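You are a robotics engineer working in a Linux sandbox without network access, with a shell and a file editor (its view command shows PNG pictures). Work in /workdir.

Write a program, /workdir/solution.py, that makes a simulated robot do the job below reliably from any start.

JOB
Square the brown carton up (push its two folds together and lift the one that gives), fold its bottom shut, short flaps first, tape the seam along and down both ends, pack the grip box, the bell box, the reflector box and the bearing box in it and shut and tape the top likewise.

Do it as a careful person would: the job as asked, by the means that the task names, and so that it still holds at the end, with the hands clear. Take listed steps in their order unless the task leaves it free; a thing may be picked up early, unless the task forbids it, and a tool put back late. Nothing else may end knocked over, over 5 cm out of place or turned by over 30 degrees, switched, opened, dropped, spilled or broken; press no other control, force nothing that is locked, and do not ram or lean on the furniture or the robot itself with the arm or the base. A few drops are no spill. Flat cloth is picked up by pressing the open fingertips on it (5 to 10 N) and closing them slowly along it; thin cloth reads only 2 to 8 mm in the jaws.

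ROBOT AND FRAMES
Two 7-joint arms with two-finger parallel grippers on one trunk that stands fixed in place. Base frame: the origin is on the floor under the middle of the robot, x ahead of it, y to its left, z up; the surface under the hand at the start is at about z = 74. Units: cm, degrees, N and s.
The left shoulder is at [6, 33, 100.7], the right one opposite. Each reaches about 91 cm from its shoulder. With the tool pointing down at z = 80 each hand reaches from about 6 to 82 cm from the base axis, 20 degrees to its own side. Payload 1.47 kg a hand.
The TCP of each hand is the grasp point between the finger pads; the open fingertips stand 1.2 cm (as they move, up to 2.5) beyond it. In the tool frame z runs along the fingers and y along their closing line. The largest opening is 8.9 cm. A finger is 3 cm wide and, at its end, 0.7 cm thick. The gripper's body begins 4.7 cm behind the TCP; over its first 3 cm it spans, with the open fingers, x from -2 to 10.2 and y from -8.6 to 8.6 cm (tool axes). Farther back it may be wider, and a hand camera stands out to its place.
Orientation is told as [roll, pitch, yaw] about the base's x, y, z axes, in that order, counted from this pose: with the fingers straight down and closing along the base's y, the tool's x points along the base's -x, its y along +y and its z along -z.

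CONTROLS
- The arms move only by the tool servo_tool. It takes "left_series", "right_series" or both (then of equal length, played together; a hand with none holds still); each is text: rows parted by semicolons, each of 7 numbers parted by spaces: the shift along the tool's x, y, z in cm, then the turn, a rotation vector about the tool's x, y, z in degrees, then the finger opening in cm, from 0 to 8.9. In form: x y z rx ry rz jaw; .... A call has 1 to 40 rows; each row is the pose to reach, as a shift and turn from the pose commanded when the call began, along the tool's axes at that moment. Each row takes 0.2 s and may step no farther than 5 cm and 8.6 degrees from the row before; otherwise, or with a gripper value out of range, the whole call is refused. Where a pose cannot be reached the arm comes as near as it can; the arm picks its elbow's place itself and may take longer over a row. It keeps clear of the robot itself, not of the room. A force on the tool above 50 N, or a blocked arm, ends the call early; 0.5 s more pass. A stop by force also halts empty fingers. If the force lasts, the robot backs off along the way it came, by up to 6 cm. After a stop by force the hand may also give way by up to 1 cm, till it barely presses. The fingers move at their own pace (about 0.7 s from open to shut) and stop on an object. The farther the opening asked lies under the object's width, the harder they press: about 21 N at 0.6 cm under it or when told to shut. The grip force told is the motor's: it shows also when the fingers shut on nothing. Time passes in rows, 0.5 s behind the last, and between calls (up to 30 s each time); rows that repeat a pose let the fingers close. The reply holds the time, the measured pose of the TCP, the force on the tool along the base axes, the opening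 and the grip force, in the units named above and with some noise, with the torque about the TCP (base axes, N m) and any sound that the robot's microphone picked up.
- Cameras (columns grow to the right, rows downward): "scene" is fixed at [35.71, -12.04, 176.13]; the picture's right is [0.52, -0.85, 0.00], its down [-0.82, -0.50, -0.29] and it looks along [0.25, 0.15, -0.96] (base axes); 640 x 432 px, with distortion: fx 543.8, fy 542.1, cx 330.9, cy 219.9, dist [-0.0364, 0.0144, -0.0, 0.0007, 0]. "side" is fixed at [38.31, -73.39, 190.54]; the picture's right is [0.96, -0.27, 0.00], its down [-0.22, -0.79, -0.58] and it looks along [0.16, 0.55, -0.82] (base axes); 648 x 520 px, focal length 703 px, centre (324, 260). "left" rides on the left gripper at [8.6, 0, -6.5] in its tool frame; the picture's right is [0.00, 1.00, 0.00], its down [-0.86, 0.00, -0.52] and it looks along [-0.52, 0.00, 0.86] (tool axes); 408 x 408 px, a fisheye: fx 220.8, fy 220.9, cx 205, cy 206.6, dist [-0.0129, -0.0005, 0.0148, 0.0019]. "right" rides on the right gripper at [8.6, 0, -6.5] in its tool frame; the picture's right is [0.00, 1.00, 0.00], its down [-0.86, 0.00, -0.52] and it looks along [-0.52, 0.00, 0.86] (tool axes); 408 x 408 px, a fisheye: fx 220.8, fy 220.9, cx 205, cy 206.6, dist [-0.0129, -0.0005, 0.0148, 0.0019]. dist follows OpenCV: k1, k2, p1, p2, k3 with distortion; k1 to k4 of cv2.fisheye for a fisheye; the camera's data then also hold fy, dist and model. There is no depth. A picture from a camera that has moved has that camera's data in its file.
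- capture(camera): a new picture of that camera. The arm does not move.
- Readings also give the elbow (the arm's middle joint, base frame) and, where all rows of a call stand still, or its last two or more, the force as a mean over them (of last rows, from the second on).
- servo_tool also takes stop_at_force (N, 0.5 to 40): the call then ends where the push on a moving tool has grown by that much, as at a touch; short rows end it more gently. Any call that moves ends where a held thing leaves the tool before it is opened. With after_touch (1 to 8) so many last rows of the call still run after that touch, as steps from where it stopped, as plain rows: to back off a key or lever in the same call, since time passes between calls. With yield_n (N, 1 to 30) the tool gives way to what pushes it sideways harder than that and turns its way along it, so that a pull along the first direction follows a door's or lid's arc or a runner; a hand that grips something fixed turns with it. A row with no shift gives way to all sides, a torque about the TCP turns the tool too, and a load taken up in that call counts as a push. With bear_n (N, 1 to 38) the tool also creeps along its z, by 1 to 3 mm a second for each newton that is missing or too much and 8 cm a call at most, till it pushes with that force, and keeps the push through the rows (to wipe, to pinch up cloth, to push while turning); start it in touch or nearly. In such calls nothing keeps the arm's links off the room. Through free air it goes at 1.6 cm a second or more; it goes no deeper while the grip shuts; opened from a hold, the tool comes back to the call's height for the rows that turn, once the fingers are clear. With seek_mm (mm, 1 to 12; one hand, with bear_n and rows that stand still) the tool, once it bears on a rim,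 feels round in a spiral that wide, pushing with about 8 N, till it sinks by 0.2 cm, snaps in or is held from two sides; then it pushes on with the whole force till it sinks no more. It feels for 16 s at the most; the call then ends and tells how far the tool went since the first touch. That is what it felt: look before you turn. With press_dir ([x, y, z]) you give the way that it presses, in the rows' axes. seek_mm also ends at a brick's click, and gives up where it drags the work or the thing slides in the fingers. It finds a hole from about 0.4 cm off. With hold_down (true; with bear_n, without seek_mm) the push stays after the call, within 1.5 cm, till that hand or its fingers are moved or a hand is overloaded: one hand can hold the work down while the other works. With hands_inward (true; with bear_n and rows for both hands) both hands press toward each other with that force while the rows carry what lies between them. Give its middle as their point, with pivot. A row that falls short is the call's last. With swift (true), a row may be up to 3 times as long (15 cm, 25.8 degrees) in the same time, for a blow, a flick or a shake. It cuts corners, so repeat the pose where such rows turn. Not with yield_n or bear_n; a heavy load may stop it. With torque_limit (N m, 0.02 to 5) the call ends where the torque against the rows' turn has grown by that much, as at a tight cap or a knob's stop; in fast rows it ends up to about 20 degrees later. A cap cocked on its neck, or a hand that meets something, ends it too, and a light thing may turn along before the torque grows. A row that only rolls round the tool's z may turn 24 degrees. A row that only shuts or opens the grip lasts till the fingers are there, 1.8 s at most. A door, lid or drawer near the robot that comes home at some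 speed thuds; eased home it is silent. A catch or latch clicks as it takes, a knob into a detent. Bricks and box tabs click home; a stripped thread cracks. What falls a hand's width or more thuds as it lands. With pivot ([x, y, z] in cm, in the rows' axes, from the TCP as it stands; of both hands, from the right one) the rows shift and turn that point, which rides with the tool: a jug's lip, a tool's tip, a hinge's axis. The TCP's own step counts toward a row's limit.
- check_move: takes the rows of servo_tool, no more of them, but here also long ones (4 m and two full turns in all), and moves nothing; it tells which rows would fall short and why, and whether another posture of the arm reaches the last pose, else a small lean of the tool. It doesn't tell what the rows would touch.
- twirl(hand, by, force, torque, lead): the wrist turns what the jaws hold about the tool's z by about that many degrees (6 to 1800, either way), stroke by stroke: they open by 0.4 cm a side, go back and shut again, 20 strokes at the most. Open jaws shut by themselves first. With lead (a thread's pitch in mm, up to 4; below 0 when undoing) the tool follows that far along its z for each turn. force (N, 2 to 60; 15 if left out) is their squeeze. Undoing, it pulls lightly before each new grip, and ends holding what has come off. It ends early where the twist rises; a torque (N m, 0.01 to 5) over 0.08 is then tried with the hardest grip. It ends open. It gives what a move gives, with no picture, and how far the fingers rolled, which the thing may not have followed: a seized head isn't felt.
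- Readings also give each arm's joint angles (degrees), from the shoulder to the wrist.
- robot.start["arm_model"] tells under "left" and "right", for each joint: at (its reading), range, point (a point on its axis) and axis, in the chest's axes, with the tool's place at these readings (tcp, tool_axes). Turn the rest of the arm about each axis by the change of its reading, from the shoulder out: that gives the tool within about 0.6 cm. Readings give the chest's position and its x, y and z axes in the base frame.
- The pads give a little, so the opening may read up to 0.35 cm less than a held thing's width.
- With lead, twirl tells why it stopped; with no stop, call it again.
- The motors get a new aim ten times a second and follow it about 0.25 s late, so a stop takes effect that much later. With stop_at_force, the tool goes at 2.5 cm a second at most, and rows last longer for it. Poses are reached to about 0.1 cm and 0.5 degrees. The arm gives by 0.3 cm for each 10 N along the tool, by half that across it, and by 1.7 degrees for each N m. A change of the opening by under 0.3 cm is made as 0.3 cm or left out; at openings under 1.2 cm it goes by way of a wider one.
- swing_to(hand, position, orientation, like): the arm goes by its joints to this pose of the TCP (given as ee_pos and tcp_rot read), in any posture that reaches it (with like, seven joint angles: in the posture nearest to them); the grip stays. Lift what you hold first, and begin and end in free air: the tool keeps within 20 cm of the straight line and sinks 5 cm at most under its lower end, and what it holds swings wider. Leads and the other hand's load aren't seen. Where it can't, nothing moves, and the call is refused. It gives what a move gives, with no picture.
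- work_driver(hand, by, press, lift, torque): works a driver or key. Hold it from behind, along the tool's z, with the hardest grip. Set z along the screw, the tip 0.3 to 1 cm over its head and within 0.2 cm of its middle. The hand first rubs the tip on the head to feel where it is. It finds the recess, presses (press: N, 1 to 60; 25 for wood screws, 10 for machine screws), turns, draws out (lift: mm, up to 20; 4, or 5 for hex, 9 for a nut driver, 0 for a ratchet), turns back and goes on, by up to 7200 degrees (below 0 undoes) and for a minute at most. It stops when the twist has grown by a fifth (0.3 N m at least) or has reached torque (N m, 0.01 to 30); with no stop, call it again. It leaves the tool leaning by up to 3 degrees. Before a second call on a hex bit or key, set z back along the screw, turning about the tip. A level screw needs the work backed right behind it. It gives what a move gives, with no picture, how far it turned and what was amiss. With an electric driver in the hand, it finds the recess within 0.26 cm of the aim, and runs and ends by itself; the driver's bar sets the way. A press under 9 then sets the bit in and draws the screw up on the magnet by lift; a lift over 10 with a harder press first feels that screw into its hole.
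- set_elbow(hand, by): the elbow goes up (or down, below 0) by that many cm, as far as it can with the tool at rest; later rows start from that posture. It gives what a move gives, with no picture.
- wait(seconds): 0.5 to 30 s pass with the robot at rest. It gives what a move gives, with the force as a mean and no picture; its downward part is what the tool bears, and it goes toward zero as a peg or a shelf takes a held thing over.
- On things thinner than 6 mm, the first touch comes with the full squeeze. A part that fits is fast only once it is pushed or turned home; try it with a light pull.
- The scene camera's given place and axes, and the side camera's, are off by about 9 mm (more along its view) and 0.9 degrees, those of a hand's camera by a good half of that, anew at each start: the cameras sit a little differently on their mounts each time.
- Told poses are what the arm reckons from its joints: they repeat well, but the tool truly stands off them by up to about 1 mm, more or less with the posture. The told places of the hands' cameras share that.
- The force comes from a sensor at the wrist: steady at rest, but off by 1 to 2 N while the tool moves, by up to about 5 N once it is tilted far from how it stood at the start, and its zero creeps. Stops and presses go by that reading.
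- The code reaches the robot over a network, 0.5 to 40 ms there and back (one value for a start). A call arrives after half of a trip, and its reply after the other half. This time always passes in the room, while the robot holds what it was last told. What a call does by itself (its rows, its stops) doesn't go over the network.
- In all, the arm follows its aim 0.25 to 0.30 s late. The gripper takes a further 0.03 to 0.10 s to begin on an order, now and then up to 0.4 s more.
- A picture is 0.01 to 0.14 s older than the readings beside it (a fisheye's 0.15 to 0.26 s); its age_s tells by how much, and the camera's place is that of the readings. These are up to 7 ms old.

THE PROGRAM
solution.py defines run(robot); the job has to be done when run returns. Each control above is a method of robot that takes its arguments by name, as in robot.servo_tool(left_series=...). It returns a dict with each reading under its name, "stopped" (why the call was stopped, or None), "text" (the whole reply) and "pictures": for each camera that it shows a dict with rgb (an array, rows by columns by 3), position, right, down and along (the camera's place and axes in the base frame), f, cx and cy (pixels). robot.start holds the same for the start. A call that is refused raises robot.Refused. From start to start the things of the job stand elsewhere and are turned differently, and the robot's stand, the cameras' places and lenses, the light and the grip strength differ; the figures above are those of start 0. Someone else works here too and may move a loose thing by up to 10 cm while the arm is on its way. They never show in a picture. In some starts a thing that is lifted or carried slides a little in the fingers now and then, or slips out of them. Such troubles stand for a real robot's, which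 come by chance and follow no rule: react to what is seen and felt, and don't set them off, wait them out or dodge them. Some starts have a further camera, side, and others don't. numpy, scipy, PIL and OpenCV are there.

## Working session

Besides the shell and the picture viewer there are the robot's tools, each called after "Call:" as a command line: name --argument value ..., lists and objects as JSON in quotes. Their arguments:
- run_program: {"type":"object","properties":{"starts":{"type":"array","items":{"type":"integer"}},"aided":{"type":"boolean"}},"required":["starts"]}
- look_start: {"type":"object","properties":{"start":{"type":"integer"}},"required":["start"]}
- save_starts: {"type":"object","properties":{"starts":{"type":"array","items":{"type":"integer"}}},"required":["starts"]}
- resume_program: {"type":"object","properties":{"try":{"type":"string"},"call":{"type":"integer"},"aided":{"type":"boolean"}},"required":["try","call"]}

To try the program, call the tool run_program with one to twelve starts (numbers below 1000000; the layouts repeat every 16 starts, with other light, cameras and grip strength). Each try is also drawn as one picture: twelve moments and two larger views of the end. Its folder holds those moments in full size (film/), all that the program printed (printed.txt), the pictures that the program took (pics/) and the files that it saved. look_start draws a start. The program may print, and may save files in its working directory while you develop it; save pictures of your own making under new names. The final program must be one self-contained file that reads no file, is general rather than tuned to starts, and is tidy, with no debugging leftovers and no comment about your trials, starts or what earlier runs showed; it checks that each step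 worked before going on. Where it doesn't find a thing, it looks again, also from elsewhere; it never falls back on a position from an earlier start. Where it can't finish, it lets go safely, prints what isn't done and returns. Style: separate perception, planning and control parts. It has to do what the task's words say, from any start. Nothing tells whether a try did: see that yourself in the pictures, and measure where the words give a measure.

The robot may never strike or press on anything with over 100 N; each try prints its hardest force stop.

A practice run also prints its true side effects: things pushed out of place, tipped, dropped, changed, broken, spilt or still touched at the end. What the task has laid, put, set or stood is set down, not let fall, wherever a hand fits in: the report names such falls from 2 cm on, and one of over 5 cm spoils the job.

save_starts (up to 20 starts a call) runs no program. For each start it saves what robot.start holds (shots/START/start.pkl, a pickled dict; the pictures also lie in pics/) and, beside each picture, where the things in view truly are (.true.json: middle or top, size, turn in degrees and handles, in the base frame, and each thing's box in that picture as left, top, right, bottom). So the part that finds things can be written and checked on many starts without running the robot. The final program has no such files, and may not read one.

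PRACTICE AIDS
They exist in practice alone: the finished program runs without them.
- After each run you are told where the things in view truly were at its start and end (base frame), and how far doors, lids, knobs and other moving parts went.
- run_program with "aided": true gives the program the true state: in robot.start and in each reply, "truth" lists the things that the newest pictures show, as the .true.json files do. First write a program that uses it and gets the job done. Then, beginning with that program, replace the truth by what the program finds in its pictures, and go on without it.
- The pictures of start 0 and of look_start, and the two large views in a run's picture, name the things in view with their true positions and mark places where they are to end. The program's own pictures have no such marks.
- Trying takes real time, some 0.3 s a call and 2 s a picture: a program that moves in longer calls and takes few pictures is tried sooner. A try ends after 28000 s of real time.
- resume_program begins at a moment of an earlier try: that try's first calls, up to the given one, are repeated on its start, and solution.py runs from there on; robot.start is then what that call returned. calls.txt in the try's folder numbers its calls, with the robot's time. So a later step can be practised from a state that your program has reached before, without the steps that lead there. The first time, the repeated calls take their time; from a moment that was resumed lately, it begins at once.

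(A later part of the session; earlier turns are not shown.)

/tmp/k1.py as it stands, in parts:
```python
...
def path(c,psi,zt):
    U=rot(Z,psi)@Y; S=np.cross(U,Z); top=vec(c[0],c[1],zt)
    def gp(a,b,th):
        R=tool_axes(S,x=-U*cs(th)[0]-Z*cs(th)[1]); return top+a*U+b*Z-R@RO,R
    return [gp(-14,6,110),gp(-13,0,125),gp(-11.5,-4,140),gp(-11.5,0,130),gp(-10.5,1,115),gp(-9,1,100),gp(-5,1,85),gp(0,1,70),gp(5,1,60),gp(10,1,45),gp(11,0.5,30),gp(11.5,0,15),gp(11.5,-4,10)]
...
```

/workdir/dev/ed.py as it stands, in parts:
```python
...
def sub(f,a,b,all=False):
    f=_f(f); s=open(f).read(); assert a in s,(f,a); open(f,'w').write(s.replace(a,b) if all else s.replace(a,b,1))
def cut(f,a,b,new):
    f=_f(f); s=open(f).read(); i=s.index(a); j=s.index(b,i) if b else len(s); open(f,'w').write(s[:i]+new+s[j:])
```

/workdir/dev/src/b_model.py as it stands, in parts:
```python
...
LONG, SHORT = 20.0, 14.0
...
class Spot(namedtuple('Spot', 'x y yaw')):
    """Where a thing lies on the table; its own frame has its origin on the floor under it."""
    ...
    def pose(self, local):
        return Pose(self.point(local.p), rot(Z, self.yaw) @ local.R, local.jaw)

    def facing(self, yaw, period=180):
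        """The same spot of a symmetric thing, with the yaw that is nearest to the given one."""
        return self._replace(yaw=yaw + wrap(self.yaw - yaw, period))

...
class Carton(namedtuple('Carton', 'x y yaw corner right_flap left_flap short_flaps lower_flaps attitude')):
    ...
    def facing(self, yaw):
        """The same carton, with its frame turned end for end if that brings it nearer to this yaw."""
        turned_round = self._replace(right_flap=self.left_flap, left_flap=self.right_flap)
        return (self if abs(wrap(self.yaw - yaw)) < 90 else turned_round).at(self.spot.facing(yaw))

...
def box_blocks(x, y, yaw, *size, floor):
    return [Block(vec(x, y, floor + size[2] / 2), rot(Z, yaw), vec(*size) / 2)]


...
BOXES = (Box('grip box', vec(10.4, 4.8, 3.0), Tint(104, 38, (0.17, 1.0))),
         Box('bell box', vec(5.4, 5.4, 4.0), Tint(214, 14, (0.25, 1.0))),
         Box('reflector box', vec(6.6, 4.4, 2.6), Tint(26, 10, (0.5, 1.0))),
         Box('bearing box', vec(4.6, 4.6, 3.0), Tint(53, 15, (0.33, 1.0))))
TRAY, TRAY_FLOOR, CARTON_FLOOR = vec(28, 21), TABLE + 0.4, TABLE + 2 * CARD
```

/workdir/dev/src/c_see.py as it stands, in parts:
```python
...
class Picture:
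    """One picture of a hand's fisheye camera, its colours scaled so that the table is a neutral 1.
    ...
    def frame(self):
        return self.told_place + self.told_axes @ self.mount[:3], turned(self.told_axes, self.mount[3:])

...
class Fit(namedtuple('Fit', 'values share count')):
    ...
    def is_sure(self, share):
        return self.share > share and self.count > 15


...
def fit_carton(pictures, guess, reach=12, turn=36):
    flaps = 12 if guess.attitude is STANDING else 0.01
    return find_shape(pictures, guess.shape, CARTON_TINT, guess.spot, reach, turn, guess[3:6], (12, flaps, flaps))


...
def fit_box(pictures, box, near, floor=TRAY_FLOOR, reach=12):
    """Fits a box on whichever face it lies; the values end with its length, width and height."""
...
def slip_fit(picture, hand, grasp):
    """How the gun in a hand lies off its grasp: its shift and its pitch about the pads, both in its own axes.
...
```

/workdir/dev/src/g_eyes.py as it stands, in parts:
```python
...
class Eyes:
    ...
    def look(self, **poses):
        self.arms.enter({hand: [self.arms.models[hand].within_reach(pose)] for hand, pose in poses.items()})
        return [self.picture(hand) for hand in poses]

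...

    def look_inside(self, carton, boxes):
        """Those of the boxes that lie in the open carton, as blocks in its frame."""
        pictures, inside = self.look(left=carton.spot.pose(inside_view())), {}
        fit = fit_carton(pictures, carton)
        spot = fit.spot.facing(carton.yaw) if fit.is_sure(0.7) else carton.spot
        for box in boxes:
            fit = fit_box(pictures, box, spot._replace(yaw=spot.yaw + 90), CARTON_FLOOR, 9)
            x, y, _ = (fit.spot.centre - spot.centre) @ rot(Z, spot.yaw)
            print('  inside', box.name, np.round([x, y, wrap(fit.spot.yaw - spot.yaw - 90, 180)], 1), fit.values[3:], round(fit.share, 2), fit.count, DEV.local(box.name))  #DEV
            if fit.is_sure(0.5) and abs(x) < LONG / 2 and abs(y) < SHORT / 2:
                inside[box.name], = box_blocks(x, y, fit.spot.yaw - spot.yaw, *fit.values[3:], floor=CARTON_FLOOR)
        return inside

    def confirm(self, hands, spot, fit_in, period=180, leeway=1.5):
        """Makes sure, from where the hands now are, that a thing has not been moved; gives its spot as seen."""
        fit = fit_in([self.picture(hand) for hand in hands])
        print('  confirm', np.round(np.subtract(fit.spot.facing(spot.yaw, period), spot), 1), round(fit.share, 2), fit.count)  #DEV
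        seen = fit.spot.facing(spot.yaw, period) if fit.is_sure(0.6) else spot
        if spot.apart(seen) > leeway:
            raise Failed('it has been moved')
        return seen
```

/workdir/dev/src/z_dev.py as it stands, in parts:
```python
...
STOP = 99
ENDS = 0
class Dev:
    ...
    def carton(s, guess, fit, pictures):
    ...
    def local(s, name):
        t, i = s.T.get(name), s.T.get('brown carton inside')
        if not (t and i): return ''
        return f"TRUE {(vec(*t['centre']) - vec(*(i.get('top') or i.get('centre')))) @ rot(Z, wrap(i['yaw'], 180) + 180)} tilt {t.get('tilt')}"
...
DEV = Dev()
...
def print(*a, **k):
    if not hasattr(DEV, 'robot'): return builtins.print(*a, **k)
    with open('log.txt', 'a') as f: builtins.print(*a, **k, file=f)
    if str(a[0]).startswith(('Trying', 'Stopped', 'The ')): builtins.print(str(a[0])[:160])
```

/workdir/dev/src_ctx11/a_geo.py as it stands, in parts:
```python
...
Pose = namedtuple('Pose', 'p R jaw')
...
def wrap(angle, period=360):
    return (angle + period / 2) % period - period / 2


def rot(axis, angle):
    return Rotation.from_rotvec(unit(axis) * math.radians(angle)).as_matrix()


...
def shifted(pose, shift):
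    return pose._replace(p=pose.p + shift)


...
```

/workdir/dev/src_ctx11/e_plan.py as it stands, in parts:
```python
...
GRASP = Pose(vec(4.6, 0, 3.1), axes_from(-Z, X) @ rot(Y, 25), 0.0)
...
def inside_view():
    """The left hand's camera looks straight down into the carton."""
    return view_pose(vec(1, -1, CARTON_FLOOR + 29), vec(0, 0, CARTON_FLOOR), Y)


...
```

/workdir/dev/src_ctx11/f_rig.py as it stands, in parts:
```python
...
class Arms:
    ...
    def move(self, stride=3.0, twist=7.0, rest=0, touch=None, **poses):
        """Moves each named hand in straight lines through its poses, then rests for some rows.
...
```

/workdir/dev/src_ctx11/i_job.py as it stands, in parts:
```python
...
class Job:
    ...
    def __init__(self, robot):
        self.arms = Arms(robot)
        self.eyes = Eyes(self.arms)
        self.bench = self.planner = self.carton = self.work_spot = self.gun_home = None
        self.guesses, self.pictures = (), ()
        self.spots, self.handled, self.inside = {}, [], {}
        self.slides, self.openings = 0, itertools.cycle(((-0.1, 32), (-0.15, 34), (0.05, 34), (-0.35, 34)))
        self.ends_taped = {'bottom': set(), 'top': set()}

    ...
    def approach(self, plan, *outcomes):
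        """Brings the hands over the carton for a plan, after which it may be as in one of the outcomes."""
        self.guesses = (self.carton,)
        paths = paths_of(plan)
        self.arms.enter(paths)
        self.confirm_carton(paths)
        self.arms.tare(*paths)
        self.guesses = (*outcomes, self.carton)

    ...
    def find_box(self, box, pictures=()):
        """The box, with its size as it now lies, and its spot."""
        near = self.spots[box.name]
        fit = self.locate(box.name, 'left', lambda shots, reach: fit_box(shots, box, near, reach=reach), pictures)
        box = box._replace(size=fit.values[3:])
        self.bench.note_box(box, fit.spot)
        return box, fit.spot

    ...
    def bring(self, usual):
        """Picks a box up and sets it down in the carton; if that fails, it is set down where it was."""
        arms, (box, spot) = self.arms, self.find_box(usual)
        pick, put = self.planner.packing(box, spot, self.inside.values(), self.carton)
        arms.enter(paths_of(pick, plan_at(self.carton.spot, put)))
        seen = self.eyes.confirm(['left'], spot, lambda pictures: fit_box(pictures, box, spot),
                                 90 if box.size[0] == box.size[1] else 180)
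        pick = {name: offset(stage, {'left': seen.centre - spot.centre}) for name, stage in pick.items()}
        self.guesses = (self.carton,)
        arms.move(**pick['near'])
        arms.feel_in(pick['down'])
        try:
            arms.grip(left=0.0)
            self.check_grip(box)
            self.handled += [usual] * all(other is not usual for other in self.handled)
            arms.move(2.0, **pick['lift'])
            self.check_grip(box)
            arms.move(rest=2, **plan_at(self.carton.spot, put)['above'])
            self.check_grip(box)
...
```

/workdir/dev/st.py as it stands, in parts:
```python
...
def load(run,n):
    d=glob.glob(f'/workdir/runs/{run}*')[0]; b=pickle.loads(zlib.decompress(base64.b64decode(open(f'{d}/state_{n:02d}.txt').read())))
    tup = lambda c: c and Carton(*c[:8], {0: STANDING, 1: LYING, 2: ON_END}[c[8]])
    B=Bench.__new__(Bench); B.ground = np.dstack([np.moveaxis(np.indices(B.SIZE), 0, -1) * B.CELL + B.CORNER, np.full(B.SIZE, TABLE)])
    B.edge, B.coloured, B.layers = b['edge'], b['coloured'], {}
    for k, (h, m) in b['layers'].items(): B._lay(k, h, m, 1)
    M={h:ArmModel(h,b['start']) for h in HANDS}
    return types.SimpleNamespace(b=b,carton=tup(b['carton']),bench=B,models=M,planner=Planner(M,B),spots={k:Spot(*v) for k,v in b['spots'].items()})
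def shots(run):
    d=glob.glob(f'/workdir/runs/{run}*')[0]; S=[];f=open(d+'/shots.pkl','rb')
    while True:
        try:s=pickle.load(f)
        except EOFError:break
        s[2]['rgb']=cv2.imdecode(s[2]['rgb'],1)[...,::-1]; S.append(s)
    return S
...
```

```bash
cd /workdir; cat > /tmp/e.py <<'E'
exec(open('/workdir/dev/ed.py').read())
cut('g_eyes.py','    def look_inside(','    def confirm(','''    def look_inside(self, carton, boxes):
        """Those of the boxes that lie in the open carton, as blocks in its frame."""
        inside = {}
        for aside in (0, 3, -3):
            pictures = self.look(left=carton.spot.pose(shifted(inside_view(), aside * X)))
            fit = fit_carton(pictures, carton)
            spot = fit.spot.facing(carton.yaw) if fit.is_sure(0.7) else carton.spot
            for box in [box for box in boxes if box.name not in inside]:
                fit = fit_box(pictures, box, spot._replace(yaw=spot.yaw + 90), CARTON_FLOOR, 9)
                x, y, _ = (fit.spot.centre - spot.centre) @ rot(Z, spot.yaw)
                print('  inside', box.name, np.round([x, y, wrap(fit.spot.yaw - spot.yaw - 90, 180)], 1), fit.values[3:], round(fit.share, 2), fit.count, DEV.local(box.name))  #DEV
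                if fit.is_sure(0.5) and abs(x) < LONG / 2 and abs(y) < SHORT / 2:
                    inside[box.name], = box_blocks(x, y, fit.spot.yaw - spot.yaw, *fit.values[3:], floor=CARTON_FLOOR)
            if len(inside) == len(boxes):
                break
        return inside

''')
sub('i_job.py','''        arms, (box, spot) = self.arms, self.find_box(usual)
''','''        self.guesses = (self.carton,)
        arms, (box, spot) = self.arms, self.find_box(usual)
''')
sub('i_job.py','''        self.guesses = (self.carton,)
        arms.move(**pick['near'])
''','''        arms.move(**pick['near'])
''')
sub('i_job.py','((-0.1, 32), (-0.15, 34), (0.05, 34), (-0.35, 34))','((-0.15, 34), (-0.1, 34), (0.05, 34), (-0.35, 34))')
E
python /tmp/e.py; python dev/mk3.py; cat > /tmp/t7.py <<'E'
exec(open('/workdir/dev/st.py').read())
import collections
cases=pickle.load(open('/tmp/cases.pkl','rb'))
B={b.name:b for b in BOXES}; D=collections.defaultdict(list)
for run,i,name,where,c,yaw,s,cast in cases:
    if where!='in': continue
    P=Picture(s[2],s[3],cast); b=B[name]
    ins={t['name']:t for t in s[5]}['brown carton inside']; ci=np.array(ins.get('top') or ins.get('centre'))
    f=fit_box([P],b,Spot(*ci[:2],ins['yaw']+90),CARTON_FLOOR,9)
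    D[name,where].append((f.share,np.hypot(*(f.values[:2]-c[:2])),abs(wrap(f.values[2]-yaw-90,90)),np.allclose(f.values[3:],b.size),run,i))
for k in sorted(D):
    v=np.array([x[:4] for x in D[k]],float); print(k,len(v),'share',np.round(np.percentile(v[:,0],[0,5,25,50]),2),'err',np.round(np.percentile(v[:,1],[50,95,100]),2),'yaw',np.round(np.percentile(v[:,2],[50,95,100]),1),'wrong att',int((1-v[:,3]).sum()),[(x[4][:3]+x[4][9:],x[5],round(x[0],2)) for x in sorted(D[k])[:4]])
E
cat > /tmp/t8.py <<'E'
exec(open('/workdir/dev/st.py').read())
import os
for d in sorted(glob.glob('/workdir/runs/050_start*')):
    run=os.path.basename(d); S=shots(run); cast=None; E=[]; bad=[0,0]
    for s in S:
        if s[1]!='right': continue
        if cast is None: cast=Picture(s[2],s[3]).cast
        if not 1.5<s[4][2]<3: continue
        r=[]
        for k,c in enumerate((None,cast)):
            try: r.append(slip_fit(Picture(s[2],s[3],c),Pose(*s[4]),GRASP))
            except Failed: bad[k]+=1
        if len(r)==2: E.append(r[1]-r[0])
    E=np.array(E); print(run,len(E),bad,np.round(E.mean(0),2),np.round(np.abs(E).max(0),2))
E
python /tmp/t7.py > /tmp/o1.txt & python /tmp/t8.py; wait; cat /tmp/o1.txt
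```

```text
ok 2393 lines
050_start49 31 [0, 0] [-0.01 -0.    0.03  0.1 ] [0.06 0.04 0.26 1.26]
050_start50 62 [0, 0] [ 0.01  0.   -0.04 -0.18] [0.08 0.03 0.27 1.18]
050_start51 62 [0, 0] [ 0.    0.   -0.02 -0.11] [0.09 0.06 0.44 1.95]
050_start52 62 [0, 0] [ 0.    0.   -0.02 -0.14] [0.05 0.03 0.33 1.6 ]
050_start53 62 [0, 0] [-0.   -0.    0.01 -0.01] [0.02 0.01 0.04 0.24]
050_start54 62 [0, 0] [-0.   -0.    0.01 -0.01] [0.01 0.01 0.07 0.43]
050_start55 62 [0, 0] [-0.   -0.   -0.   -0.03] [0.06 0.04 0.18 0.72]
050_start56 61 [0, 0] [-0.   -0.    0.   -0.01] [0.01 0.01 0.07 0.39]
050_start57 31 [0, 0] [-0.   -0.    0.01 -0.04] [0.03 0.01 0.06 0.28]
050_start58 62 [0, 0] [-0.01 -0.01  0.02  0.05] [0.06 0.04 0.2  0.9 ]
050_start60 62 [0, 0] [ 0.   -0.   -0.01 -0.07] [0.03 0.02 0.13 0.62]
050_start62 62 [0, 0] [-0.01 -0.    0.02  0.08] [0.07 0.04 0.26 1.18]
('bearing box', 'in') 22 share [1. 1. 1. 1.] err [0.17 0.3  0.34] yaw [0.3 0.7 1.2] wrong att 0 [('05054', 119, 1.0), ('03820', 88, 1.0), ('03824', 88, 1.0), ('05050', 127, 1.0)]
('bell box', 'in') 89 share [0.76 0.87 0.94 0.98] err [0.16 0.29 0.33] yaw [0.3 0.8 1.1] wrong att 0 [('05051', 113, 0.76), ('05051', 103, 0.8), ('05051', 109, 0.8), ('05051', 119, 0.81)]
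('grip box', 'in') 141 share [0.76 0.91 0.97 0.99] err [0.2  0.37 0.47] yaw [0.3 0.8 1.8] wrong att 0 [('05052', 141, 0.76), ('05060', 119, 0.82), ('04433', 88, 0.86), ('05052', 104, 0.88)]
('reflector box', 'in') 67 share [0.6  0.79 0.84 0.9 ] err [0.17 0.34 0.44] yaw [0.3 0.8 1.2] wrong att 0 [('05058', 112, 0.6), ('04437', 102, 0.75), ('05052', 125, 0.78), ('05050', 117, 0.79)]
```

```bash
cd /workdir; sed -i 's/^ENDS = 0/ENDS = 1/' dev/src/z_dev.py; python dev/mk3.py
```

```text
ok 2393 lines
```

Call:
run_program --starts '[48,59,61,63,65,66,68,69,70,71,73,76]' --aided true

```text
start 48: the program ran to its end; ended at 1092 s after 521 calls; force stops 0; side effects: none; picture: runs/051_start48/film.png
truly, at the start (base frame, cm): brown carton middle [63.5, -15.2, 74.2], turned -87.0 degrees; grip box middle [62.0, 15.3, 75.9], turned 177.0 degrees; brown carton inside top [59.3, -15.4, 81.3], turned -87.0 degrees; bell box middle [62.7, 28.3, 76.4], turned 177.0 degrees; reflector box middle [53.4, 28.8, 75.7], turned 177.0 degrees; bearing box middle [52.8, 16.3, 75.9], turned 177.0 degrees; brown carton left bottom flap middle [55.4, -12.6, 74.8], turned to 0.0 degrees (shut 90.0, open 0.0); brown carton front bottom flap middle [55.2, -15.6, 74.2], turned to 0.0 degrees (shut 90.0, open 0.0); brown carton back bottom flap middle [55.9, -29.6, 75.1], turned to 0.0 degrees (shut 90.0, open 0.0); brown carton right bottom flap middle [56.4, -32.6, 74.4], turned to -0.0 degrees (shut 90.0, open 0.0); brown carton left wall middle [63.4, -12.2, 74.8], turned to 2.0 degrees (shut 90.0, open 0.0); brown carton back wall middle [64.2, -29.2, 75.1], turned to 178.0 degrees (shut 90.0, open 0.0); brown carton right wall middle [64.4, -32.2,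 74.4], turned to 2.0 degrees (shut 90.0, open 0.0); black spares tray middle [57.8, 21.1, 74.7], turned 177.0 degrees; brown carton left top flap middle [71.4, -11.8, 74.8], turned to 0.0 degrees (shut 90.0, open 0.0); brown carton front top flap middle [71.9, -14.8, 74.2], turned to 0.0 degrees (shut 90.0, open 0.0)
truly, at the end (base frame, cm): brown carton middle [57.8, -19.7, 79.0], turned -163.0 degrees; grip box middle [59.0, 15.6, 75.9], turned 177.0 degrees; brown carton inside top [55.7, -12.8, 74.8], turned -163.0 degrees; bell box middle [62.7, 28.3, 76.4], turned 177.0 degrees; reflector box middle [53.4, 28.8, 75.7], turned 177.0 degrees; bearing box middle [52.6, 16.3, 75.9], turned 174.0 degrees; brown carton right top flap middle [45.8, -15.9, 87.0], turned to 0.7 degrees (shut 90.0, open 0.0); brown carton front top flap middle [58.7, -22.7, 85.6], turned to -59.6 degrees (shut 90.0, open 0.0); brown carton right wall middle [45.7, -15.9, 79.0], turned to 87.8 degrees (shut 90.0, open 0.0); brown carton left top flap middle [65.2, -9.9, 87.0], turned to -0.0 degrees (shut 90.0, open 0.0); brown carton back top flap middle [52.3, -3.2, 85.7], turned to -58.6 degrees (shut 90.0, open 0.0); brown carton back wall middle [53.1, -6.1, 79.0], turned to 92.2 degrees (shut 90.0, open 0.0); black spares tray middle [57.8, 21.1, 74.7], turned 177.0 degrees; brown carton right bottom flap middle [49.1, -14.7, 74.6], turned to 90.0 degrees (shut 90.0, open 0.0); brown carton front bottom flap middle [56.8, -16.3, 74.2], turned to 90.3 degrees (shut 90.0, open 0.0); brown carton left wall middle [65.2, -9.9, 79.0], turned to 87.8 degrees (shut 90.0, open 0.0)
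truly, parts that move: brown carton left bottom flap turns from 90 (shut) to 0 (open) degrees: 0 at the start, 0 to 151.8 on the way, 90 at the end; brown carton front bottom flap turns from 90 (shut) to 0 (open) degrees: 0 at the start, -0.5 to 90.4 on the way, 90.3 at the end; brown carton back bottom flap turns from 90 (shut) to 0 (open) degrees: 0 at the start, 0 to 90.4 on the way, 90.1 at the end; brown carton right bottom flap turns from 90 (shut) to 0 (open) degrees: -0 at the start, -0 to 149.6 on the way, 90 at the end; brown carton left wall turns from 90 (shut) to 0 (open) degrees: 2 at the start, 2 to 135 on the way, 87.8 at the end; brown carton back wall turns from 90 (shut) to 0 (open) degrees: 178 at the start, 45 to 178 on the way, 92.2 at the end; brown carton right wall turns from 90 (shut) to 0 (open) degrees: 2 at the start, 2 to 135 on the way, 87.8 at the end; brown carton left top flap turns from 90 (shut) to 0 (open) degrees: 0 at the start, 0 to 0 on the way, -0 at the end
Trying to square the carton up: the fold does not give.
Trying to pack the grip box: a hand met something on its way in.
Trying to pack the grip box: a hand met something on its way in.
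Trying to pack the grip box: a hand met something on its way in.
Trying to pack the grip box: a hand met something on its way in.
Trying to pack the grip box: a hand met something on its way in.
Trying to pack the grip box: a hand met something on its way in.
Trying to pack the grip box: a hand met something on its way in.
Trying to pack the grip box: a hand met something on its way in.
Stopped: could not pack the grip box. Not done: pack the grip box, pack the bell box, pack the reflector box, pack the bearing box, fold the short top flaps, fo

start 59: the program ran to its end; ended at 651 s after 296 calls; force stops 0; side effects: none; picture: runs/051_start59/film.png
truly, at the start (base frame, cm): brown carton middle [65.8, -4.3, 74.2], turned -106.0 degrees; grip box middle [62.1, 36.8, 75.9], turned 0.0 degrees; brown carton inside top [61.8, -3.2, 81.3], turned -106.0 degrees; bell box middle [62.0, 23.8, 76.4], turned 0.0 degrees; reflector box middle [71.3, 23.8, 75.7], turned 0.0 degrees; bearing box middle [71.4, 36.3, 75.9], turned 0.0 degrees; brown carton back bottom flap middle [53.9, -15.4, 75.1], turned to 0.0 degrees (shut 90.0, open 0.0); brown carton front bottom flap middle [57.8, -2.0, 74.2], turned to 0.0 degrees (shut 90.0, open 0.0); brown carton back wall middle [61.9, -17.8, 75.1], turned to 178.0 degrees (shut 90.0, open 0.0); brown carton left bottom flap middle [59.0, 0.8, 74.8], turned to 0.0 degrees (shut 90.0, open 0.0); brown carton left wall middle [66.7, -1.4, 74.8], turned to 2.0 degrees (shut 90.0, open 0.0); brown carton back top flap middle [70.0, -20.1, 75.1], turned to 0.0 degrees (shut 90.0, open 0.0); brown carton front top flap middle [73.9, -6.7, 74.2], turned to 0.0 degrees (shut 90.0, open 0.0); brown carton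 left top flap middle [74.4, -3.7, 74.8], turned to 0.0 degrees (shut 90.0, open 0.0); red tape gun middle [65.8, -41.0, 76.9], turned -5.0 degrees; black spares tray middle [66.6, 31.3, 74.7], turned 0.0 degrees
truly, at the end (base frame, cm): brown carton middle [59.1, -16.1, 85.9], turned 12.0 degrees; grip box middle [62.1, 36.8, 75.9], turned 0.0 degrees; brown carton inside top [57.6, -9.1, 90.1], turned 12.0 degrees; bell box middle [62.0, 23.8, 76.4], turned 0.0 degrees; reflector box middle [71.3, 23.8, 75.7], turned 0.0 degrees; bearing box middle [71.4, 36.3, 75.9], turned 0.0 degrees; brown carton front bottom flap middle [58.5, -13.4, 92.9], turned to 52.6 degrees (shut 90.0, open 0.0); brown carton back bottom flap middle [56.9, -4.8, 92.9], turned to 52.4 degrees (shut 90.0, open 0.0); brown carton left bottom flap middle [51.3, -10.5, 90.0], turned to 95.8 degrees (shut 90.0, open 0.0); brown carton left wall middle [47.8, -11.2, 85.9], turned to 89.1 degrees (shut 90.0, open 0.0); brown carton back wall middle [56.4, -2.0, 85.9], turned to 90.9 degrees (shut 90.0, open 0.0); brown carton front top flap middle [59.1, -16.1, 77.5], turned to 1.4 degrees (shut 90.0, open 0.0); brown carton right bottom flap middle [64.2, -7.7, 90.5], turned to 87.6 degrees (shut 90.0, open 0.0); brown carton left top flap middle [47.8, -11.2, 77.9], turned to -0.0 degrees (shut 90.0, open 0.0); brown carton back top flap middle [56.3, -2.0, 77.5], turned to -0.7 degrees (shut 90.0, open 0.0); brown carton right wall middle [67.7, -7.0, 85.9], turned to 89.1 degrees (shut 90.0, open 0.0)
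truly, parts that move: brown carton back bottom flap turns from 90 (shut) to 0 (open) degrees: 0 at the start, 0 to 90.3 on the way, 52.4 at the end; brown carton front bottom flap turns from 90 (shut) to 0 (open) degrees: 0 at the start, -0.3 to 90.3 on the way, 52.6 at the end; brown carton back wall turns from 90 (shut) to 0 (open) degrees: 178 at the start, 45 to 178 on the way, 90.9 at the end; brown carton left bottom flap turns from 90 (shut) to 0 (open) degrees: 0 at the start, 0 to 157.9 on the way, 95.8 at the end; brown carton left wall turns from 90 (shut) to 0 (open) degrees: 2 at the start, 2 to 135 on the way, 89.1 at the end; brown carton back top flap turns from 90 (shut) to 0 (open) degrees: 0 at the start, -1.2 to 0.8 on the way, -0.7 at the end; brown carton front top flap turns from 90 (shut) to 0 (open) degrees: 0 at the start, -0.2 to 2.9 on the way, 1.4 at the end; brown carton left top flap turns from 90 (shut) to 0 (open) degrees: 0 at the start, 0 to 0 on the way, -0 at the end
Trying to square the carton up: the fold does not give.
Trying to tape the bottom: the tape gun has slipped out of the hand.
Trying to tape the bottom: it is out of reach.
Trying to tape the bottom: it is out of reach.
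Trying to tape the bottom: it is out of reach.
Trying to tape the bottom: it is out of reach.
Trying to tape the bottom: it is out of reach.
Trying to tape the bottom: it is out of reach.
Trying to tape the bottom: it is out of reach.
Trying to tape the bottom: it is out of reach.
Stopped: could not tape the bottom. Not done: tape the bottom, turn the carton over, spread the top flaps, pack the grip box, pack the bell box, pack the reflec

start 61: the program ran to its end; ended at 1397 s after 698 calls; force stops 0; side effects: none; picture: runs/051_start61/film.png
truly, at the start (base frame, cm): brown carton middle [63.3, -2.3, 74.2], turned -76.0 degrees; grip box middle [71.1, 27.4, 75.9], turned -94.0 degrees; brown carton inside top [59.2, -3.4, 81.3], turned -76.0 degrees; bell box middle [58.1, 28.4, 76.4], turned -94.0 degrees; reflector box middle [57.4, 19.1, 75.7], turned -94.0 degrees; bearing box middle [69.9, 18.2, 75.9], turned -94.0 degrees; brown carton back bottom flap middle [58.6, -17.9, 75.1], turned to 0.0 degrees (shut 90.0, open 0.0); brown carton right bottom flap middle [59.8, -20.8, 74.4], turned to -0.0 degrees (shut 90.0, open 0.0); brown carton front bottom flap middle [55.1, -4.4, 74.2], turned to 0.0 degrees (shut 90.0, open 0.0); brown carton left bottom flap middle [54.8, -1.4, 74.8], turned to 0.0 degrees (shut 90.0, open 0.0); brown carton back wall middle [66.8, -15.8, 75.1], turned to 178.0 degrees (shut 90.0, open 0.0); brown carton right wall middle [67.5, -18.8, 74.4], turned to 2.0 degrees (shut 90.0, open 0.0); brown carton left wall middle [62.5, 0.6, 74.8], turned to 2.0 degrees (shut 90.0, open 0.0); black spares tray middle [65.3, 23.4, 74.7], turned -94.0 degrees; brown carton back top flap middle [74.9,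 -13.7, 75.1], turned to 0.0 degrees (shut 90.0, open 0.0); brown carton right top flap middle [75.2, -16.8, 74.4], turned to -0.0 degrees (shut 90.0, open 0.0)
truly, at the end (base frame, cm): brown carton middle [60.9, -14.3, 79.0], turned -173.0 degrees; grip box middle [67.3, -6.7, 76.2], turned -173.0 degrees; brown carton inside top [60.1, -7.1, 74.8], turned -173.0 degrees; bell box middle [59.4, -3.7, 76.3], turned -173.0 degrees; reflector box middle [53.1, -11.2, 76.0], turned 10.0 degrees; bearing box middle [60.4, -10.0, 75.8], turned 96.0 degrees; red tape gun middle [65.7, -42.8, 76.9], turned 9.0 degrees; brown carton front top flap middle [60.5, -10.7, 83.8], turned to 90.3 degrees (shut 90.0, open 0.0); brown carton right top flap middle [53.3, -7.8, 83.4], turned to 90.0 degrees (shut 90.0, open 0.0); brown carton right wall middle [49.7, -8.3, 79.0], turned to 87.7 degrees (shut 90.0, open 0.0); black spares tray middle [65.3, 23.4, 74.7], turned -94.0 degrees; brown carton back top flap middle [59.2, -3.6, 83.8], turned to 90.3 degrees (shut 90.0, open 0.0)
truly, parts that move: brown carton back bottom flap turns from 90 (shut) to 0 (open) degrees: 0 at the start, 0 to 90.3 on the way, 90 at the end; brown carton right bottom flap turns from 90 (shut) to 0 (open) degrees: -0 at the start, -0 to 149.3 on the way, 89.7 at the end; brown carton front bottom flap turns from 90 (shut) to 0 (open) degrees: 0 at the start, 0 to 90.4 on the way, 90 at the end; brown carton left bottom flap turns from 90 (shut) to 0 (open) degrees: 0 at the start, 0 to 142 on the way, 89.7 at the end; brown carton back wall turns from 90 (shut) to 0 (open) degrees: 178 at the start, 45 to 178 on the way, 92.3 at the end; brown carton right wall turns from 90 (shut) to 0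 (open) degrees: 2 at the start, 2 to 135 on the way, 87.7 at the end; brown carton left wall turns from 90 (shut) to 0 (open) degrees: 2 at the start, 2 to 135 on the way, 87.7 at the end; brown carton back top flap turns from 90 (shut) to 0 (open) degrees: 0 at the start, -99.6 to 90.3 on the way, 90.3 at the end
Trying to square the carton up: the fold does not give.
Trying to pack the bearing box: it is not between the fingers.
The carton is packed and taped.

start 63: the program ran to its end; ended at 1439 s after 691 calls; force stops 0; side effects: none; picture: runs/051_start63/film.png
truly, at the start (base frame, cm): brown carton middle [59.2, -17.9, 74.2], turned -103.0 degrees; grip box middle [55.2, 18.2, 75.9], turned -2.0 degrees; brown carton inside top [55.1, -16.9, 81.3], turned -103.0 degrees; bell box middle [54.7, 5.2, 76.4], turned -2.0 degrees; reflector box middle [64.0, 4.9, 75.7], turned -2.0 degrees; bearing box middle [64.5, 17.4, 75.9], turned -2.0 degrees; brown carton back wall middle [56.0, -31.5, 75.1], turned to 178.0 degrees (shut 90.0, open 0.0); brown carton right wall middle [55.3, -34.5, 74.4], turned to 2.0 degrees (shut 90.0, open 0.0); brown carton back bottom flap middle [47.8, -29.6, 75.1], turned to 0.0 degrees (shut 90.0, open 0.0); brown carton right bottom flap middle [47.5, -32.6, 74.4], turned to -0.0 degrees (shut 90.0, open 0.0); brown carton back top flap middle [64.2, -33.4, 75.1], turned to 0.0 degrees (shut 90.0, open 0.0); brown carton right top flap middle [63.1, -36.3, 74.4], turned to -0.0 degrees (shut 90.0, open 0.0); black spares tray middle [59.5, 12.5, 74.7], turned -2.0 degrees; red tape gun middle [64.7, -50.7, 76.9], turned 9.0 degrees; brown carton front bottom flap middle [51.0, -16.0, 74.2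], turned to 0.0 degrees (shut 90.0, open 0.0); brown carton left wall middle [59.9, -15.0, 74.8], turned to 2.0 degrees (shut 90.0, open 0.0)
truly, at the end (base frame, cm): brown carton middle [59.2, -25.1, 79.0], turned -174.0 degrees; grip box middle [65.7, -17.5, 76.2], turned -173.0 degrees; brown carton inside top [58.4, -18.0, 74.8], turned -174.0 degrees; bell box middle [57.9, -14.9, 76.5], turned -175.0 degrees; reflector box middle [51.5, -22.2, 76.0], turned 7.0 degrees; bearing box middle [58.9, -20.9, 75.8], turned -84.0 degrees; brown carton front top flap middle [58.8, -21.6, 83.8], turned to 90.3 degrees (shut 90.0, open 0.0); brown carton right top flap middle [51.6, -18.6, 83.4], turned to 90.0 degrees (shut 90.0, open 0.0); brown carton right wall middle [48.1, -19.0, 79.0], turned to 87.9 degrees (shut 90.0, open 0.0); brown carton back top flap middle [57.6, -14.4, 83.8], turned to 90.3 degrees (shut 90.0, open 0.0); brown carton left top flap middle [64.8, -17.5, 83.4], turned to 90.0 degrees (shut 90.0, open 0.0); red tape gun middle [64.8, -50.7, 76.9], turned 9.0 degrees; brown carton right bottom flap middle [51.6, -18.6, 74.5], turned to 89.7 degrees (shut 90.0, open 0.0); brown carton front bottom flap middle [58.8, -21.6, 74.2], turned to 90.0 degrees (shut 90.0, open 0.0); brown carton back wall middle [57.2, -10.9, 79.0], turned to 92.1 degrees (shut 90.0, open 0.0); brown carton left wall middle [68.3, -17.0, 79.0], turned to 87.9 degrees (shut 90.0, open 0.0)
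truly, parts that move: brown carton back wall turns from 90 (shut) to 0 (open) degrees: 178 at the start, 45 to 178 on the way, 92.1 at the end; brown carton right wall turns from 90 (shut) to 0 (open) degrees: 2 at the start, 2 to 135 on the way, 87.9 at the end; brown carton back bottom flap turns from 90 (shut) to 0 (open) degrees: 0 at the start, 0 to 90.3 on the way, 90 at the end; brown carton right bottom flap turns from 90 (shut) to 0 (open) degrees: -0 at the start, -0 to 147.4 on the way, 89.7 at the end; brown carton back top flap turns from 90 (shut) to 0 (open) degrees: 0 at the start, -99 to 90.3 on the way, 90.3 at the end; brown carton right top flap turns from 90 (shut) to 0 (open) degrees: -0 at the start, -0 to 145.5 on the way, 90 at the end; brown carton front bottom flap turns from 90 (shut) to 0 (open) degrees: 0 at the start, 0 to 90.3 on the way, 90 at the end; brown carton left wall turns from 90 (shut) to 0 (open) degrees: 2 at the start, 2 to 135 on the way, 87.9 at the end
Trying to square the carton up: the fold does not give.
Trying to pack the grip box: a hand met something on its way in.
The carton is packed and taped.

start 65: the program ran to its end; ended at 1334 s after 645 calls; force stops 0; side effects: none; picture: runs/051_start65/film.png
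truly, at the start (base frame, cm): brown carton middle [61.7, -17.5, 74.2], turned -96.0 degrees; grip box middle [54.9, 6.0, 75.9], turned 91.0 degrees; brown carton inside top [57.5, -17.1, 81.3], turned -96.0 degrees; bell box middle [67.9, 6.3, 76.4], turned 91.0 degrees; reflector box middle [67.7, 15.6, 75.7], turned 91.0 degrees; bearing box middle [55.2, 15.3, 75.9], turned 91.0 degrees; brown carton back bottom flap middle [51.8, -30.5, 75.1], turned to 0.0 degrees (shut 90.0, open 0.0); brown carton front bottom flap middle [53.4, -16.6, 74.2], turned to 0.0 degrees (shut 90.0, open 0.0); brown carton left bottom flap middle [54.1, -13.7, 74.8], turned to 0.0 degrees (shut 90.0, open 0.0); brown carton back wall middle [60.1, -31.4, 75.1], turned to 178.0 degrees (shut 90.0, open 0.0); brown carton left wall middle [62.1, -14.6, 74.8], turned to 2.0 degrees (shut 90.0, open 0.0); black spares tray middle [60.3, 10.6, 74.7], turned 91.0 degrees; brown carton back top flap middle [68.5, -32.4, 75.1], turned to 0.0 degrees (shut 90.0, open 0.0); brown carton left top flap middle [70.0, -15.4, 74.8], turned to 0.0 degrees (shut 90.0, open 0.0); brown carton front top flap middle [70.0, -18.5, 74.2], turned to 0.0 degrees (shut 90.0, open 0.0); red tape gun middle [58.4, -55.3, 76.9], turned 0.0 degrees
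truly, at the end (base frame, cm): brown carton middle [55.8, -25.5, 79.0], turned -165.0 degrees; grip box middle [61.0, -17.1, 76.2], turned 14.0 degrees; brown carton inside top [54.0, -18.5, 74.8], turned -165.0 degrees; bell box middle [52.5, -15.4, 76.3], turned -75.0 degrees; reflector box middle [47.3, -23.7, 76.0], turned 16.0 degrees; bearing box middle [54.5, -21.5, 75.8], turned -75.0 degrees; brown carton front top flap middle [54.9, -22.0, 83.8], turned to 90.3 degrees (shut 90.0, open 0.0); brown carton right top flap middle [47.3, -20.2, 83.4], turned to 90.0 degrees (shut 90.0, open 0.0); brown carton right wall middle [43.9, -21.2, 79.0], turned to 87.9 degrees (shut 90.0, open 0.0); brown carton back top flap middle [52.6, -15.2, 83.8], turned to 90.3 degrees (shut 90.0, open 0.0); brown carton left top flap middle [60.2, -17.0, 83.4], turned to 90.0 degrees (shut 90.0, open 0.0); red tape gun middle [58.4, -55.2, 76.9], turned 0.0 degrees; brown carton front bottom flap middle [54.9, -22.0, 74.2], turned to 90.0 degrees (shut 90.0, open 0.0); brown carton back wall middle [51.7, -11.7, 79.0], turned to 92.1 degrees (shut 90.0, open 0.0); brown carton left wall middle [63.6, -16.0, 79.0], turned to 87.9 degrees (shut 90.0, open 0.0); brown carton back bottom flap middle [52.6, -15.2, 74.2], turned to 90.0 degrees (shut 90.0, open 0.0)
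truly, parts that move: brown carton back bottom flap turns from 90 (shut) to 0 (open) degrees: 0 at the start, 0 to 90.4 on the way, 90 at the end; brown carton front bottom flap turns from 90 (shut) to 0 (open) degrees: 0 at the start, 0 to 90.4 on the way, 90 at the end; brown carton left bottom flap turns from 90 (shut) to 0 (open) degrees: 0 at the start, 0 to 150.3 on the way, 89.7 at the end; brown carton back wall turns from 90 (shut) to 0 (open) degrees: 178 at the start, 45 to 178 on the way, 92.1 at the end; brown carton left wall turns from 90 (shut) to 0 (open) degrees: 2 at the start, 2 to 135 on the way, 87.9 at the end; brown carton back top flap turns from 90 (shut) to 0 (open) degrees: 0 at the start, -100 to 90.3 on the way, 90.3 at the end; brown carton left top flap turns from 90 (shut) to 0 (open) degrees: 0 at the start, 0 to 142.7 on the way, 90 at the end; brown carton front top flap turns from 90 (shut) to 0 (open) degrees: 0 at the start, -100 to 90.3 on the way, 90.3 at the end
The carton is packed and taped.

start 66: the program ran to its end; ended at 1353 s after 679 calls; force stops 0; side effects: none; picture: runs/051_start66/film.png
truly, at the start (base frame, cm): brown carton middle [64.6, -4.3, 74.2], turned -72.0 degrees; grip box middle [57.1, 32.7, 75.9], turned 3.0 degrees; brown carton inside top [60.6, -5.6, 81.3], turned -72.0 degrees; bell box middle [57.8, 19.8, 76.4], turned 3.0 degrees; reflector box middle [67.1, 20.3, 75.7], turned 3.0 degrees; bearing box middle [66.4, 32.7, 75.9], turned 3.0 degrees; brown carton left bottom flap middle [56.1, -3.9, 74.8], turned to 0.0 degrees (shut 90.0, open 0.0); brown carton front bottom flap middle [56.6, -6.9, 74.2], turned to 0.0 degrees (shut 90.0, open 0.0); black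 spares tray middle [61.9, 27.5, 74.7], turned 3.0 degrees; brown carton back bottom flap middle [60.9, -20.2, 75.1], turned to 0.0 degrees (shut 90.0, open 0.0); brown carton left wall middle [63.7, -1.5, 74.8], turned to 2.0 degrees (shut 90.0, open 0.0); brown carton right bottom flap middle [62.2, -22.9, 74.4], turned to -0.0 degrees (shut 90.0, open 0.0)
truly, at the end (base frame, cm): brown carton middle [65.5, -10.8, 79.0], turned 178.0 degrees; grip box middle [73.1, -4.6, 76.2], turned -1.0 degrees; brown carton inside top [65.7, -3.6, 74.8], turned 178.0 degrees; bell box middle [65.5, -0.2, 76.3], turned -92.0 degrees; reflector box middle [58.3, -6.5, 76.0], turned 0.0 degrees; bearing box middle [65.6, -6.6, 75.8], turned -92.0 degrees; brown carton back top flap middle [65.5, 0.0, 83.8], turned to 90.3 degrees (shut 90.0, open 0.0); red tape gun middle [72.9, -48.8, 76.9], turned 18.0 degrees; brown carton right top flap middle [58.9, -3.3, 83.4], turned to 90.0 degrees (shut 90.0, open 0.0); black spares tray middle [61.9, 27.5, 74.7], turned 3.0 degrees
truly, parts that move: brown carton left bottom flap turns from 90 (shut) to 0 (open) degrees: 0 at the start, 0 to 148.8 on the way, 89.7 at the end; brown carton front bottom flap turns from 90 (shut) to 0 (open) degrees: 0 at the start, 0 to 90.4 on the way, 90 at the end; brown carton back bottom flap turns from 90 (shut) to 0 (open) degrees: 0 at the start, 0 to 90.3 on the way, 90 at the end; brown carton left wall turns from 90 (shut) to 0 (open) degrees: 2 at the start, 2 to 135 on the way, 88.5 at the end; brown carton right bottom flap turns from 90 (shut) to 0 (open) degrees: -0 at the start, -0 to 146.2 on the way, 89.7 at the end; brown carton left top flap turns from 90 (shut) to 0 (open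) degrees: 0 at the start, 0 to 142.2 on the way, 90 at the end; brown carton front top flap turns from 90 (shut) to 0 (open) degrees: 0 at the start, -99 to 90.3 on the way, 90.3 at the end; brown carton back wall turns from 90 (shut) to 0 (open) degrees: 178 at the start, 45 to 178 on the way, 91.5 at the end
Trying to square the carton up: the fold does not give.
Trying to tape the bottom: the roller does not press on the carton.
The carton is packed and taped.

start 68: the program ran to its end; ended at 1447 s after 705 calls; force stops 0; side effects: none; picture: runs/051_start68/film.png
truly, at the start (base frame, cm): brown carton middle [66.0, -17.8, 74.2], turned -87.0 degrees; grip box middle [76.4, 18.4, 75.9], turned -83.0 degrees; brown carton inside top [61.8, -18.0, 81.3], turned -87.0 degrees; bell box middle [63.4, 16.9, 76.4], turned -83.0 degrees; reflector box middle [64.5, 7.7, 75.7], turned -83.0 degrees; bearing box middle [76.9, 9.1, 75.9], turned -83.0 degrees; brown carton front bottom flap middle [57.7, -18.2, 74.2], turned to 0.0 degrees (shut 90.0, open 0.0); brown carton back bottom flap middle [58.4, -32.2, 75.1], turned to 0.0 degrees (shut 90.0, open 0.0); brown carton left bottom flap middle [57.9, -15.2, 74.8], turned to 0.0 degrees (shut 90.0, open 0.0); brown carton right bottom flap middle [58.9, -35.2, 74.4], turned to -0.0 degrees (shut 90.0, open 0.0); brown carton left wall middle [65.9, -14.8, 74.8], turned to 2.0 degrees (shut 90.0, open 0.0); brown carton back wall middle [66.7, -31.8, 75.1], turned to 178.0 degrees (shut 90.0, open 0.0); brown carton right wall middle [66.9, -34.8, 74.4], turned to 2.0 degrees (shut 90.0, open 0.0)
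truly, at the end (base frame, cm): brown carton middle [62.5, -21.7, 79.0], turned -180.0 degrees; grip box middle [69.3, -14.9, 76.2], turned 177.0 degrees; brown carton inside top [62.4, -14.5, 74.8], turned -180.0 degrees; bell box middle [62.3, -11.1, 76.3], turned -180.0 degrees; reflector box middle [54.9, -18.0, 76.0], turned -178.0 degrees; bearing box middle [62.3, -17.5, 75.8], turned -91.0 degrees; brown carton front top flap middle [62.4, -18.1, 83.8], turned to 90.3 degrees (shut 90.0, open 0.0); brown carton right top flap middle [55.6, -14.4, 83.4], turned to 90.0 degrees (shut 90.0, open 0.0); brown carton right wall middle [52.0, -14.6, 79.0], turned to 87.9 degrees (shut 90.0, open 0.0); brown carton back top flap middle [61.9, -10.9, 83.8], turned to 90.3 degrees (shut 90.0, open 0.0); brown carton left top flap middle [68.8, -14.6, 83.4], turned to 90.0 degrees (shut 90.0, open 0.0); brown carton right bottom flap middle [55.6, -14.4, 74.5], turned to 89.7 degrees (shut 90.0, open 0.0); brown carton front bottom flap middle [62.4, -18.1, 74.2], turned to 90.0 degrees (shut 90.0, open 0.0)
truly, parts that move: brown carton front bottom flap turns from 90 (shut) to 0 (open) degrees: 0 at the start, -0.1 to 90.4 on the way, 90 at the end; brown carton back bottom flap turns from 90 (shut) to 0 (open) degrees: 0 at the start, 0 to 90.4 on the way, 90 at the end; brown carton left bottom flap turns from 90 (shut) to 0 (open) degrees: 0 at the start, 0 to 150.7 on the way, 89.7 at the end; brown carton right bottom flap turns from 90 (shut) to 0 (open) degrees: -0 at the start, -0 to 143.8 on the way, 89.7 at the end; brown carton left wall turns from 90 (shut) to 0 (open) degrees: 2 at the start, 2 to 135 on the way, 87.9 at the end; brown carton back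 wall turns from 90 (shut) to 0 (open) degrees: 178 at the start, 45 to 178 on the way, 92.1 at the end; brown carton right wall turns from 90 (shut) to 0 (open) degrees: 2 at the start, 2 to 135 on the way, 87.9 at the end; brown carton right top flap turns from 90 (shut) to 0 (open) degrees: -0 at the start, -0 to 147.8 on the way, 90 at the end
Trying to square the carton up: the fold does not give.
Trying to pack the reflector box: it is not between the fingers.
The carton is packed and taped.

start 69: the program ran to its end; ended at 1274 s after 646 calls; force stops 0; side effects: none; picture: runs/051_start69/film.png
truly, at the start (base frame, cm): brown carton middle [63.3, -6.3, 74.2], turned -83.0 degrees; grip box middle [65.0, 25.3, 75.9], turned -108.0 degrees; brown carton inside top [59.1, -6.8, 81.3], turned -83.0 degrees; bell box middle [52.6, 29.4, 76.4], turned -108.0 degrees; reflector box middle [49.7, 20.6, 75.7], turned -108.0 degrees; bearing box middle [61.6, 16.6, 75.9], turned -108.0 degrees; brown carton left bottom flap middle [55.0, -4.2, 74.8], turned to 0.0 degrees (shut 90.0, open 0.0); brown carton front bottom flap middle [55.0, -7.3, 74.2], turned to 0.0 degrees (shut 90.0, open 0.0); brown carton back bottom flap middle [56.6, -21.2, 75.1], turned to 0.0 degrees (shut 90.0, open 0.0); brown carton left wall middle [62.9, -3.3, 74.8], turned to 2.0 degrees (shut 90.0, open 0.0); black spares tray middle [58.3, 22.8, 74.7], turned -108.0 degrees; brown carton back wall middle [64.9, -20.2, 75.1], turned to 178.0 degrees (shut 90.0, open 0.0); brown carton left top flap middle [70.9, -2.3, 74.8], turned to 0.0 degrees (shut 90.0, open 0.0); brown carton front top flap middle [71.6, -5.3, 74.2], turned to 0.0 degrees (shut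 90.0, open 0.0); brown carton back top flap middle [73.3, -19.2, 75.1], turned to 0.0 degrees (shut 90.0, open 0.0); red tape gun middle [59.6, -38.9, 76.9], turned 22.0 degrees
truly, at the end (base frame, cm): brown carton middle [57.1, -13.3, 79.0], turned -160.0 degrees; grip box middle [61.8, -4.4, 76.2], turned -160.0 degrees; brown carton inside top [54.7, -6.6, 74.8], turned -160.0 degrees; bell box middle [53.2, -3.5, 76.3], turned -70.0 degrees; reflector box middle [48.9, -12.1, 76.0], turned -159.0 degrees; bearing box middle [55.6, -9.3, 75.8], turned -70.0 degrees; red tape gun middle [59.8, -39.1, 76.9], turned 23.0 degrees; brown carton right top flap middle [48.3, -8.8, 83.4], turned to 90.0 degrees (shut 90.0, open 0.0); brown carton front top flap middle [55.9, -10.0, 83.8], turned to 90.3 degrees (shut 90.0, open 0.0); brown carton right wall middle [45.0, -10.0, 79.0], turned to 89.1 degrees (shut 90.0, open 0.0); black spares tray middle [58.3, 22.8, 74.7], turned -108.0 degrees; brown carton back top flap middle [53.3, -3.2, 83.8], turned to 90.3 degrees (shut 90.0, open 0.0)
truly, parts that move: brown carton left bottom flap turns from 90 (shut) to 0 (open) degrees: 0 at the start, 0 to 149.6 on the way, 89.7 at the end; brown carton front bottom flap turns from 90 (shut) to 0 (open) degrees: 0 at the start, 0 to 90.4 on the way, 90 at the end; brown carton back bottom flap turns from 90 (shut) to 0 (open) degrees: 0 at the start, 0 to 90.4 on the way, 90 at the end; brown carton left wall turns from 90 (shut) to 0 (open) degrees: 2 at the start, 2 to 135 on the way, 89.1 at the end; brown carton back wall turns from 90 (shut) to 0 (open) degrees: 178 at the start, 45 to 178 on the way, 90.9 at the end; brown carton left top flap turns from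 90 (shut) to 0 (open) degrees: 0 at the start, 0 to 142.6 on the way, 90 at the end; brown carton front top flap turns from 90 (shut) to 0 (open) degrees: 0 at the start, -99.3 to 90.3 on the way, 90.3 at the end; brown carton back top flap turns from 90 (shut) to 0 (open) degrees: 0 at the start, -99.3 to 90.3 on the way, 90.3 at the end
The carton is packed and taped.

start 70: the program did not end by itself; ended at 17602 s after 17480 calls; force stops 0; side effects: carton back top is still touched; carton front top is still touched; tape gun is still touched; picture: runs/051_start70/film.png
truly, at the start (base frame, cm): brown carton middle [60.8, -19.3, 74.2], turned -86.0 degrees; grip box middle [55.5, 15.9, 75.9], turned -4.0 degrees; brown carton inside top [56.6, -19.6, 81.3], turned -86.0 degrees; bell box middle [54.6, 2.9, 76.4], turned -4.0 degrees; reflector box middle [63.9, 2.3, 75.7], turned -4.0 degrees; bearing box middle [64.7, 14.8, 75.9], turned -4.0 degrees; black spares tray middle [59.6, 10.1, 74.7], turned -4.0 degrees; brown carton front bottom flap middle [52.5, -19.8, 74.2], turned to 0.0 degrees (shut 90.0, open 0.0); brown carton left bottom flap middle [52.7, -16.8, 74.8], turned to 0.0 degrees (shut 90.0, open 0.0); brown carton back bottom flap middle [53.4, -33.8, 75.1], turned to 0.0 degrees (shut 90.0, open 0.0); brown carton left wall middle [60.7, -16.3, 74.8], turned to 2.0 degrees (shut 90.0, open 0.0); brown carton back wall middle [61.7, -33.3, 75.1], turned to 178.0 degrees (shut 90.0, open 0.0); brown carton left top flap middle [68.6, -15.8, 74.8], turned to 0.0 degrees (shut 90.0, open 0.0)
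truly, at the end (base frame, cm): brown carton middle [57.9, -26.9, 79.0], turned -174.0 degrees; grip box middle [63.5, -19.4, 76.2], turned -176.0 degrees; brown carton inside top [57.1, -19.8, 74.8], turned -174.0 degrees; bell box middle [56.4, -16.5, 76.3], turned -84.0 degrees; reflector box middle [50.1, -23.9, 76.0], turned -171.0 degrees; bearing box middle [57.1, -22.7, 75.8], turned -84.0 degrees; brown carton left top flap middle [63.4, -19.3, 83.4], turned to 90.0 degrees (shut 90.0, open 0.0); brown carton back top flap middle [56.1, -16.3, 83.8], turned to 90.3 degrees (shut 90.0, open 0.0); brown carton front top flap middle [57.5, -23.4, 83.8], turned to 90.3 degrees (shut 90.0, open 0.0); red tape gun middle [38.0, -21.5, 97.2], turned 17.0 degrees; brown carton right top flap middle [50.2, -20.4, 83.4], turned to 90.0 degrees (shut 90.0, open 0.0); brown carton back wall middle [55.7, -12.7, 79.0], turned to 92.8 degrees (shut 90.0, open 0.0); brown carton left wall middle [66.9, -18.7, 79.0], turned to 87.2 degrees (shut 90.0, open 0.0); brown carton left bottom flap middle [63.4, -19.3, 74.5], turned to 89.7 degrees (shut 90.0, open 0.0); brown carton back bottom flap middle [56.1, -16.3, 74.2], turned to 90.0 degrees (shut 90.0, open 0.0); brown carton front bottom flap middle [57.5, -23.4, 74.2], turned to 90.0 degrees (shut 90.0, open 0.0)
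truly, parts that move: brown carton front bottom flap turns from 90 (shut) to 0 (open) degrees: 0 at the start, -0.4 to 90.3 on the way, 90 at the end; brown carton left bottom flap turns from 90 (shut) to 0 (open) degrees: 0 at the start, 0 to 147 on the way, 89.7 at the end; brown carton back bottom flap turns from 90 (shut) to 0 (open) degrees: 0 at the start, 0 to 90.3 on the way, 90 at the end; brown carton left wall turns from 90 (shut) to 0 (open) degrees: 2 at the start, 2 to 135 on the way, 87.2 at the end; brown carton back wall turns from 90 (shut) to 0 (open) degrees: 178 at the start, 45 to 178 on the way, 92.8 at the end; brown carton left top flap turns from 90 (shut) to 0 (open) degrees: 0 at the start, 0 to 142.6 on the way, 90 at the end; brown carton back top flap turns from 90 (shut) to 0 (open) degrees: 0 at the start, -98.8 to 90.3 on the way, 90.3 at the end; brown carton front top flap turns from 90 (shut) to 0 (open) degrees: 0 at the start, -100.7 to 90.3 on the way, 90.3 at the end
Trying to square the carton up: the fold does not give.
Trying to pack the reflector box: it is not between the fingers.

start 71: the program ran to its end; ended at 1456 s after 703 calls; force stops 0; side effects: none; picture: runs/051_start71/film.png
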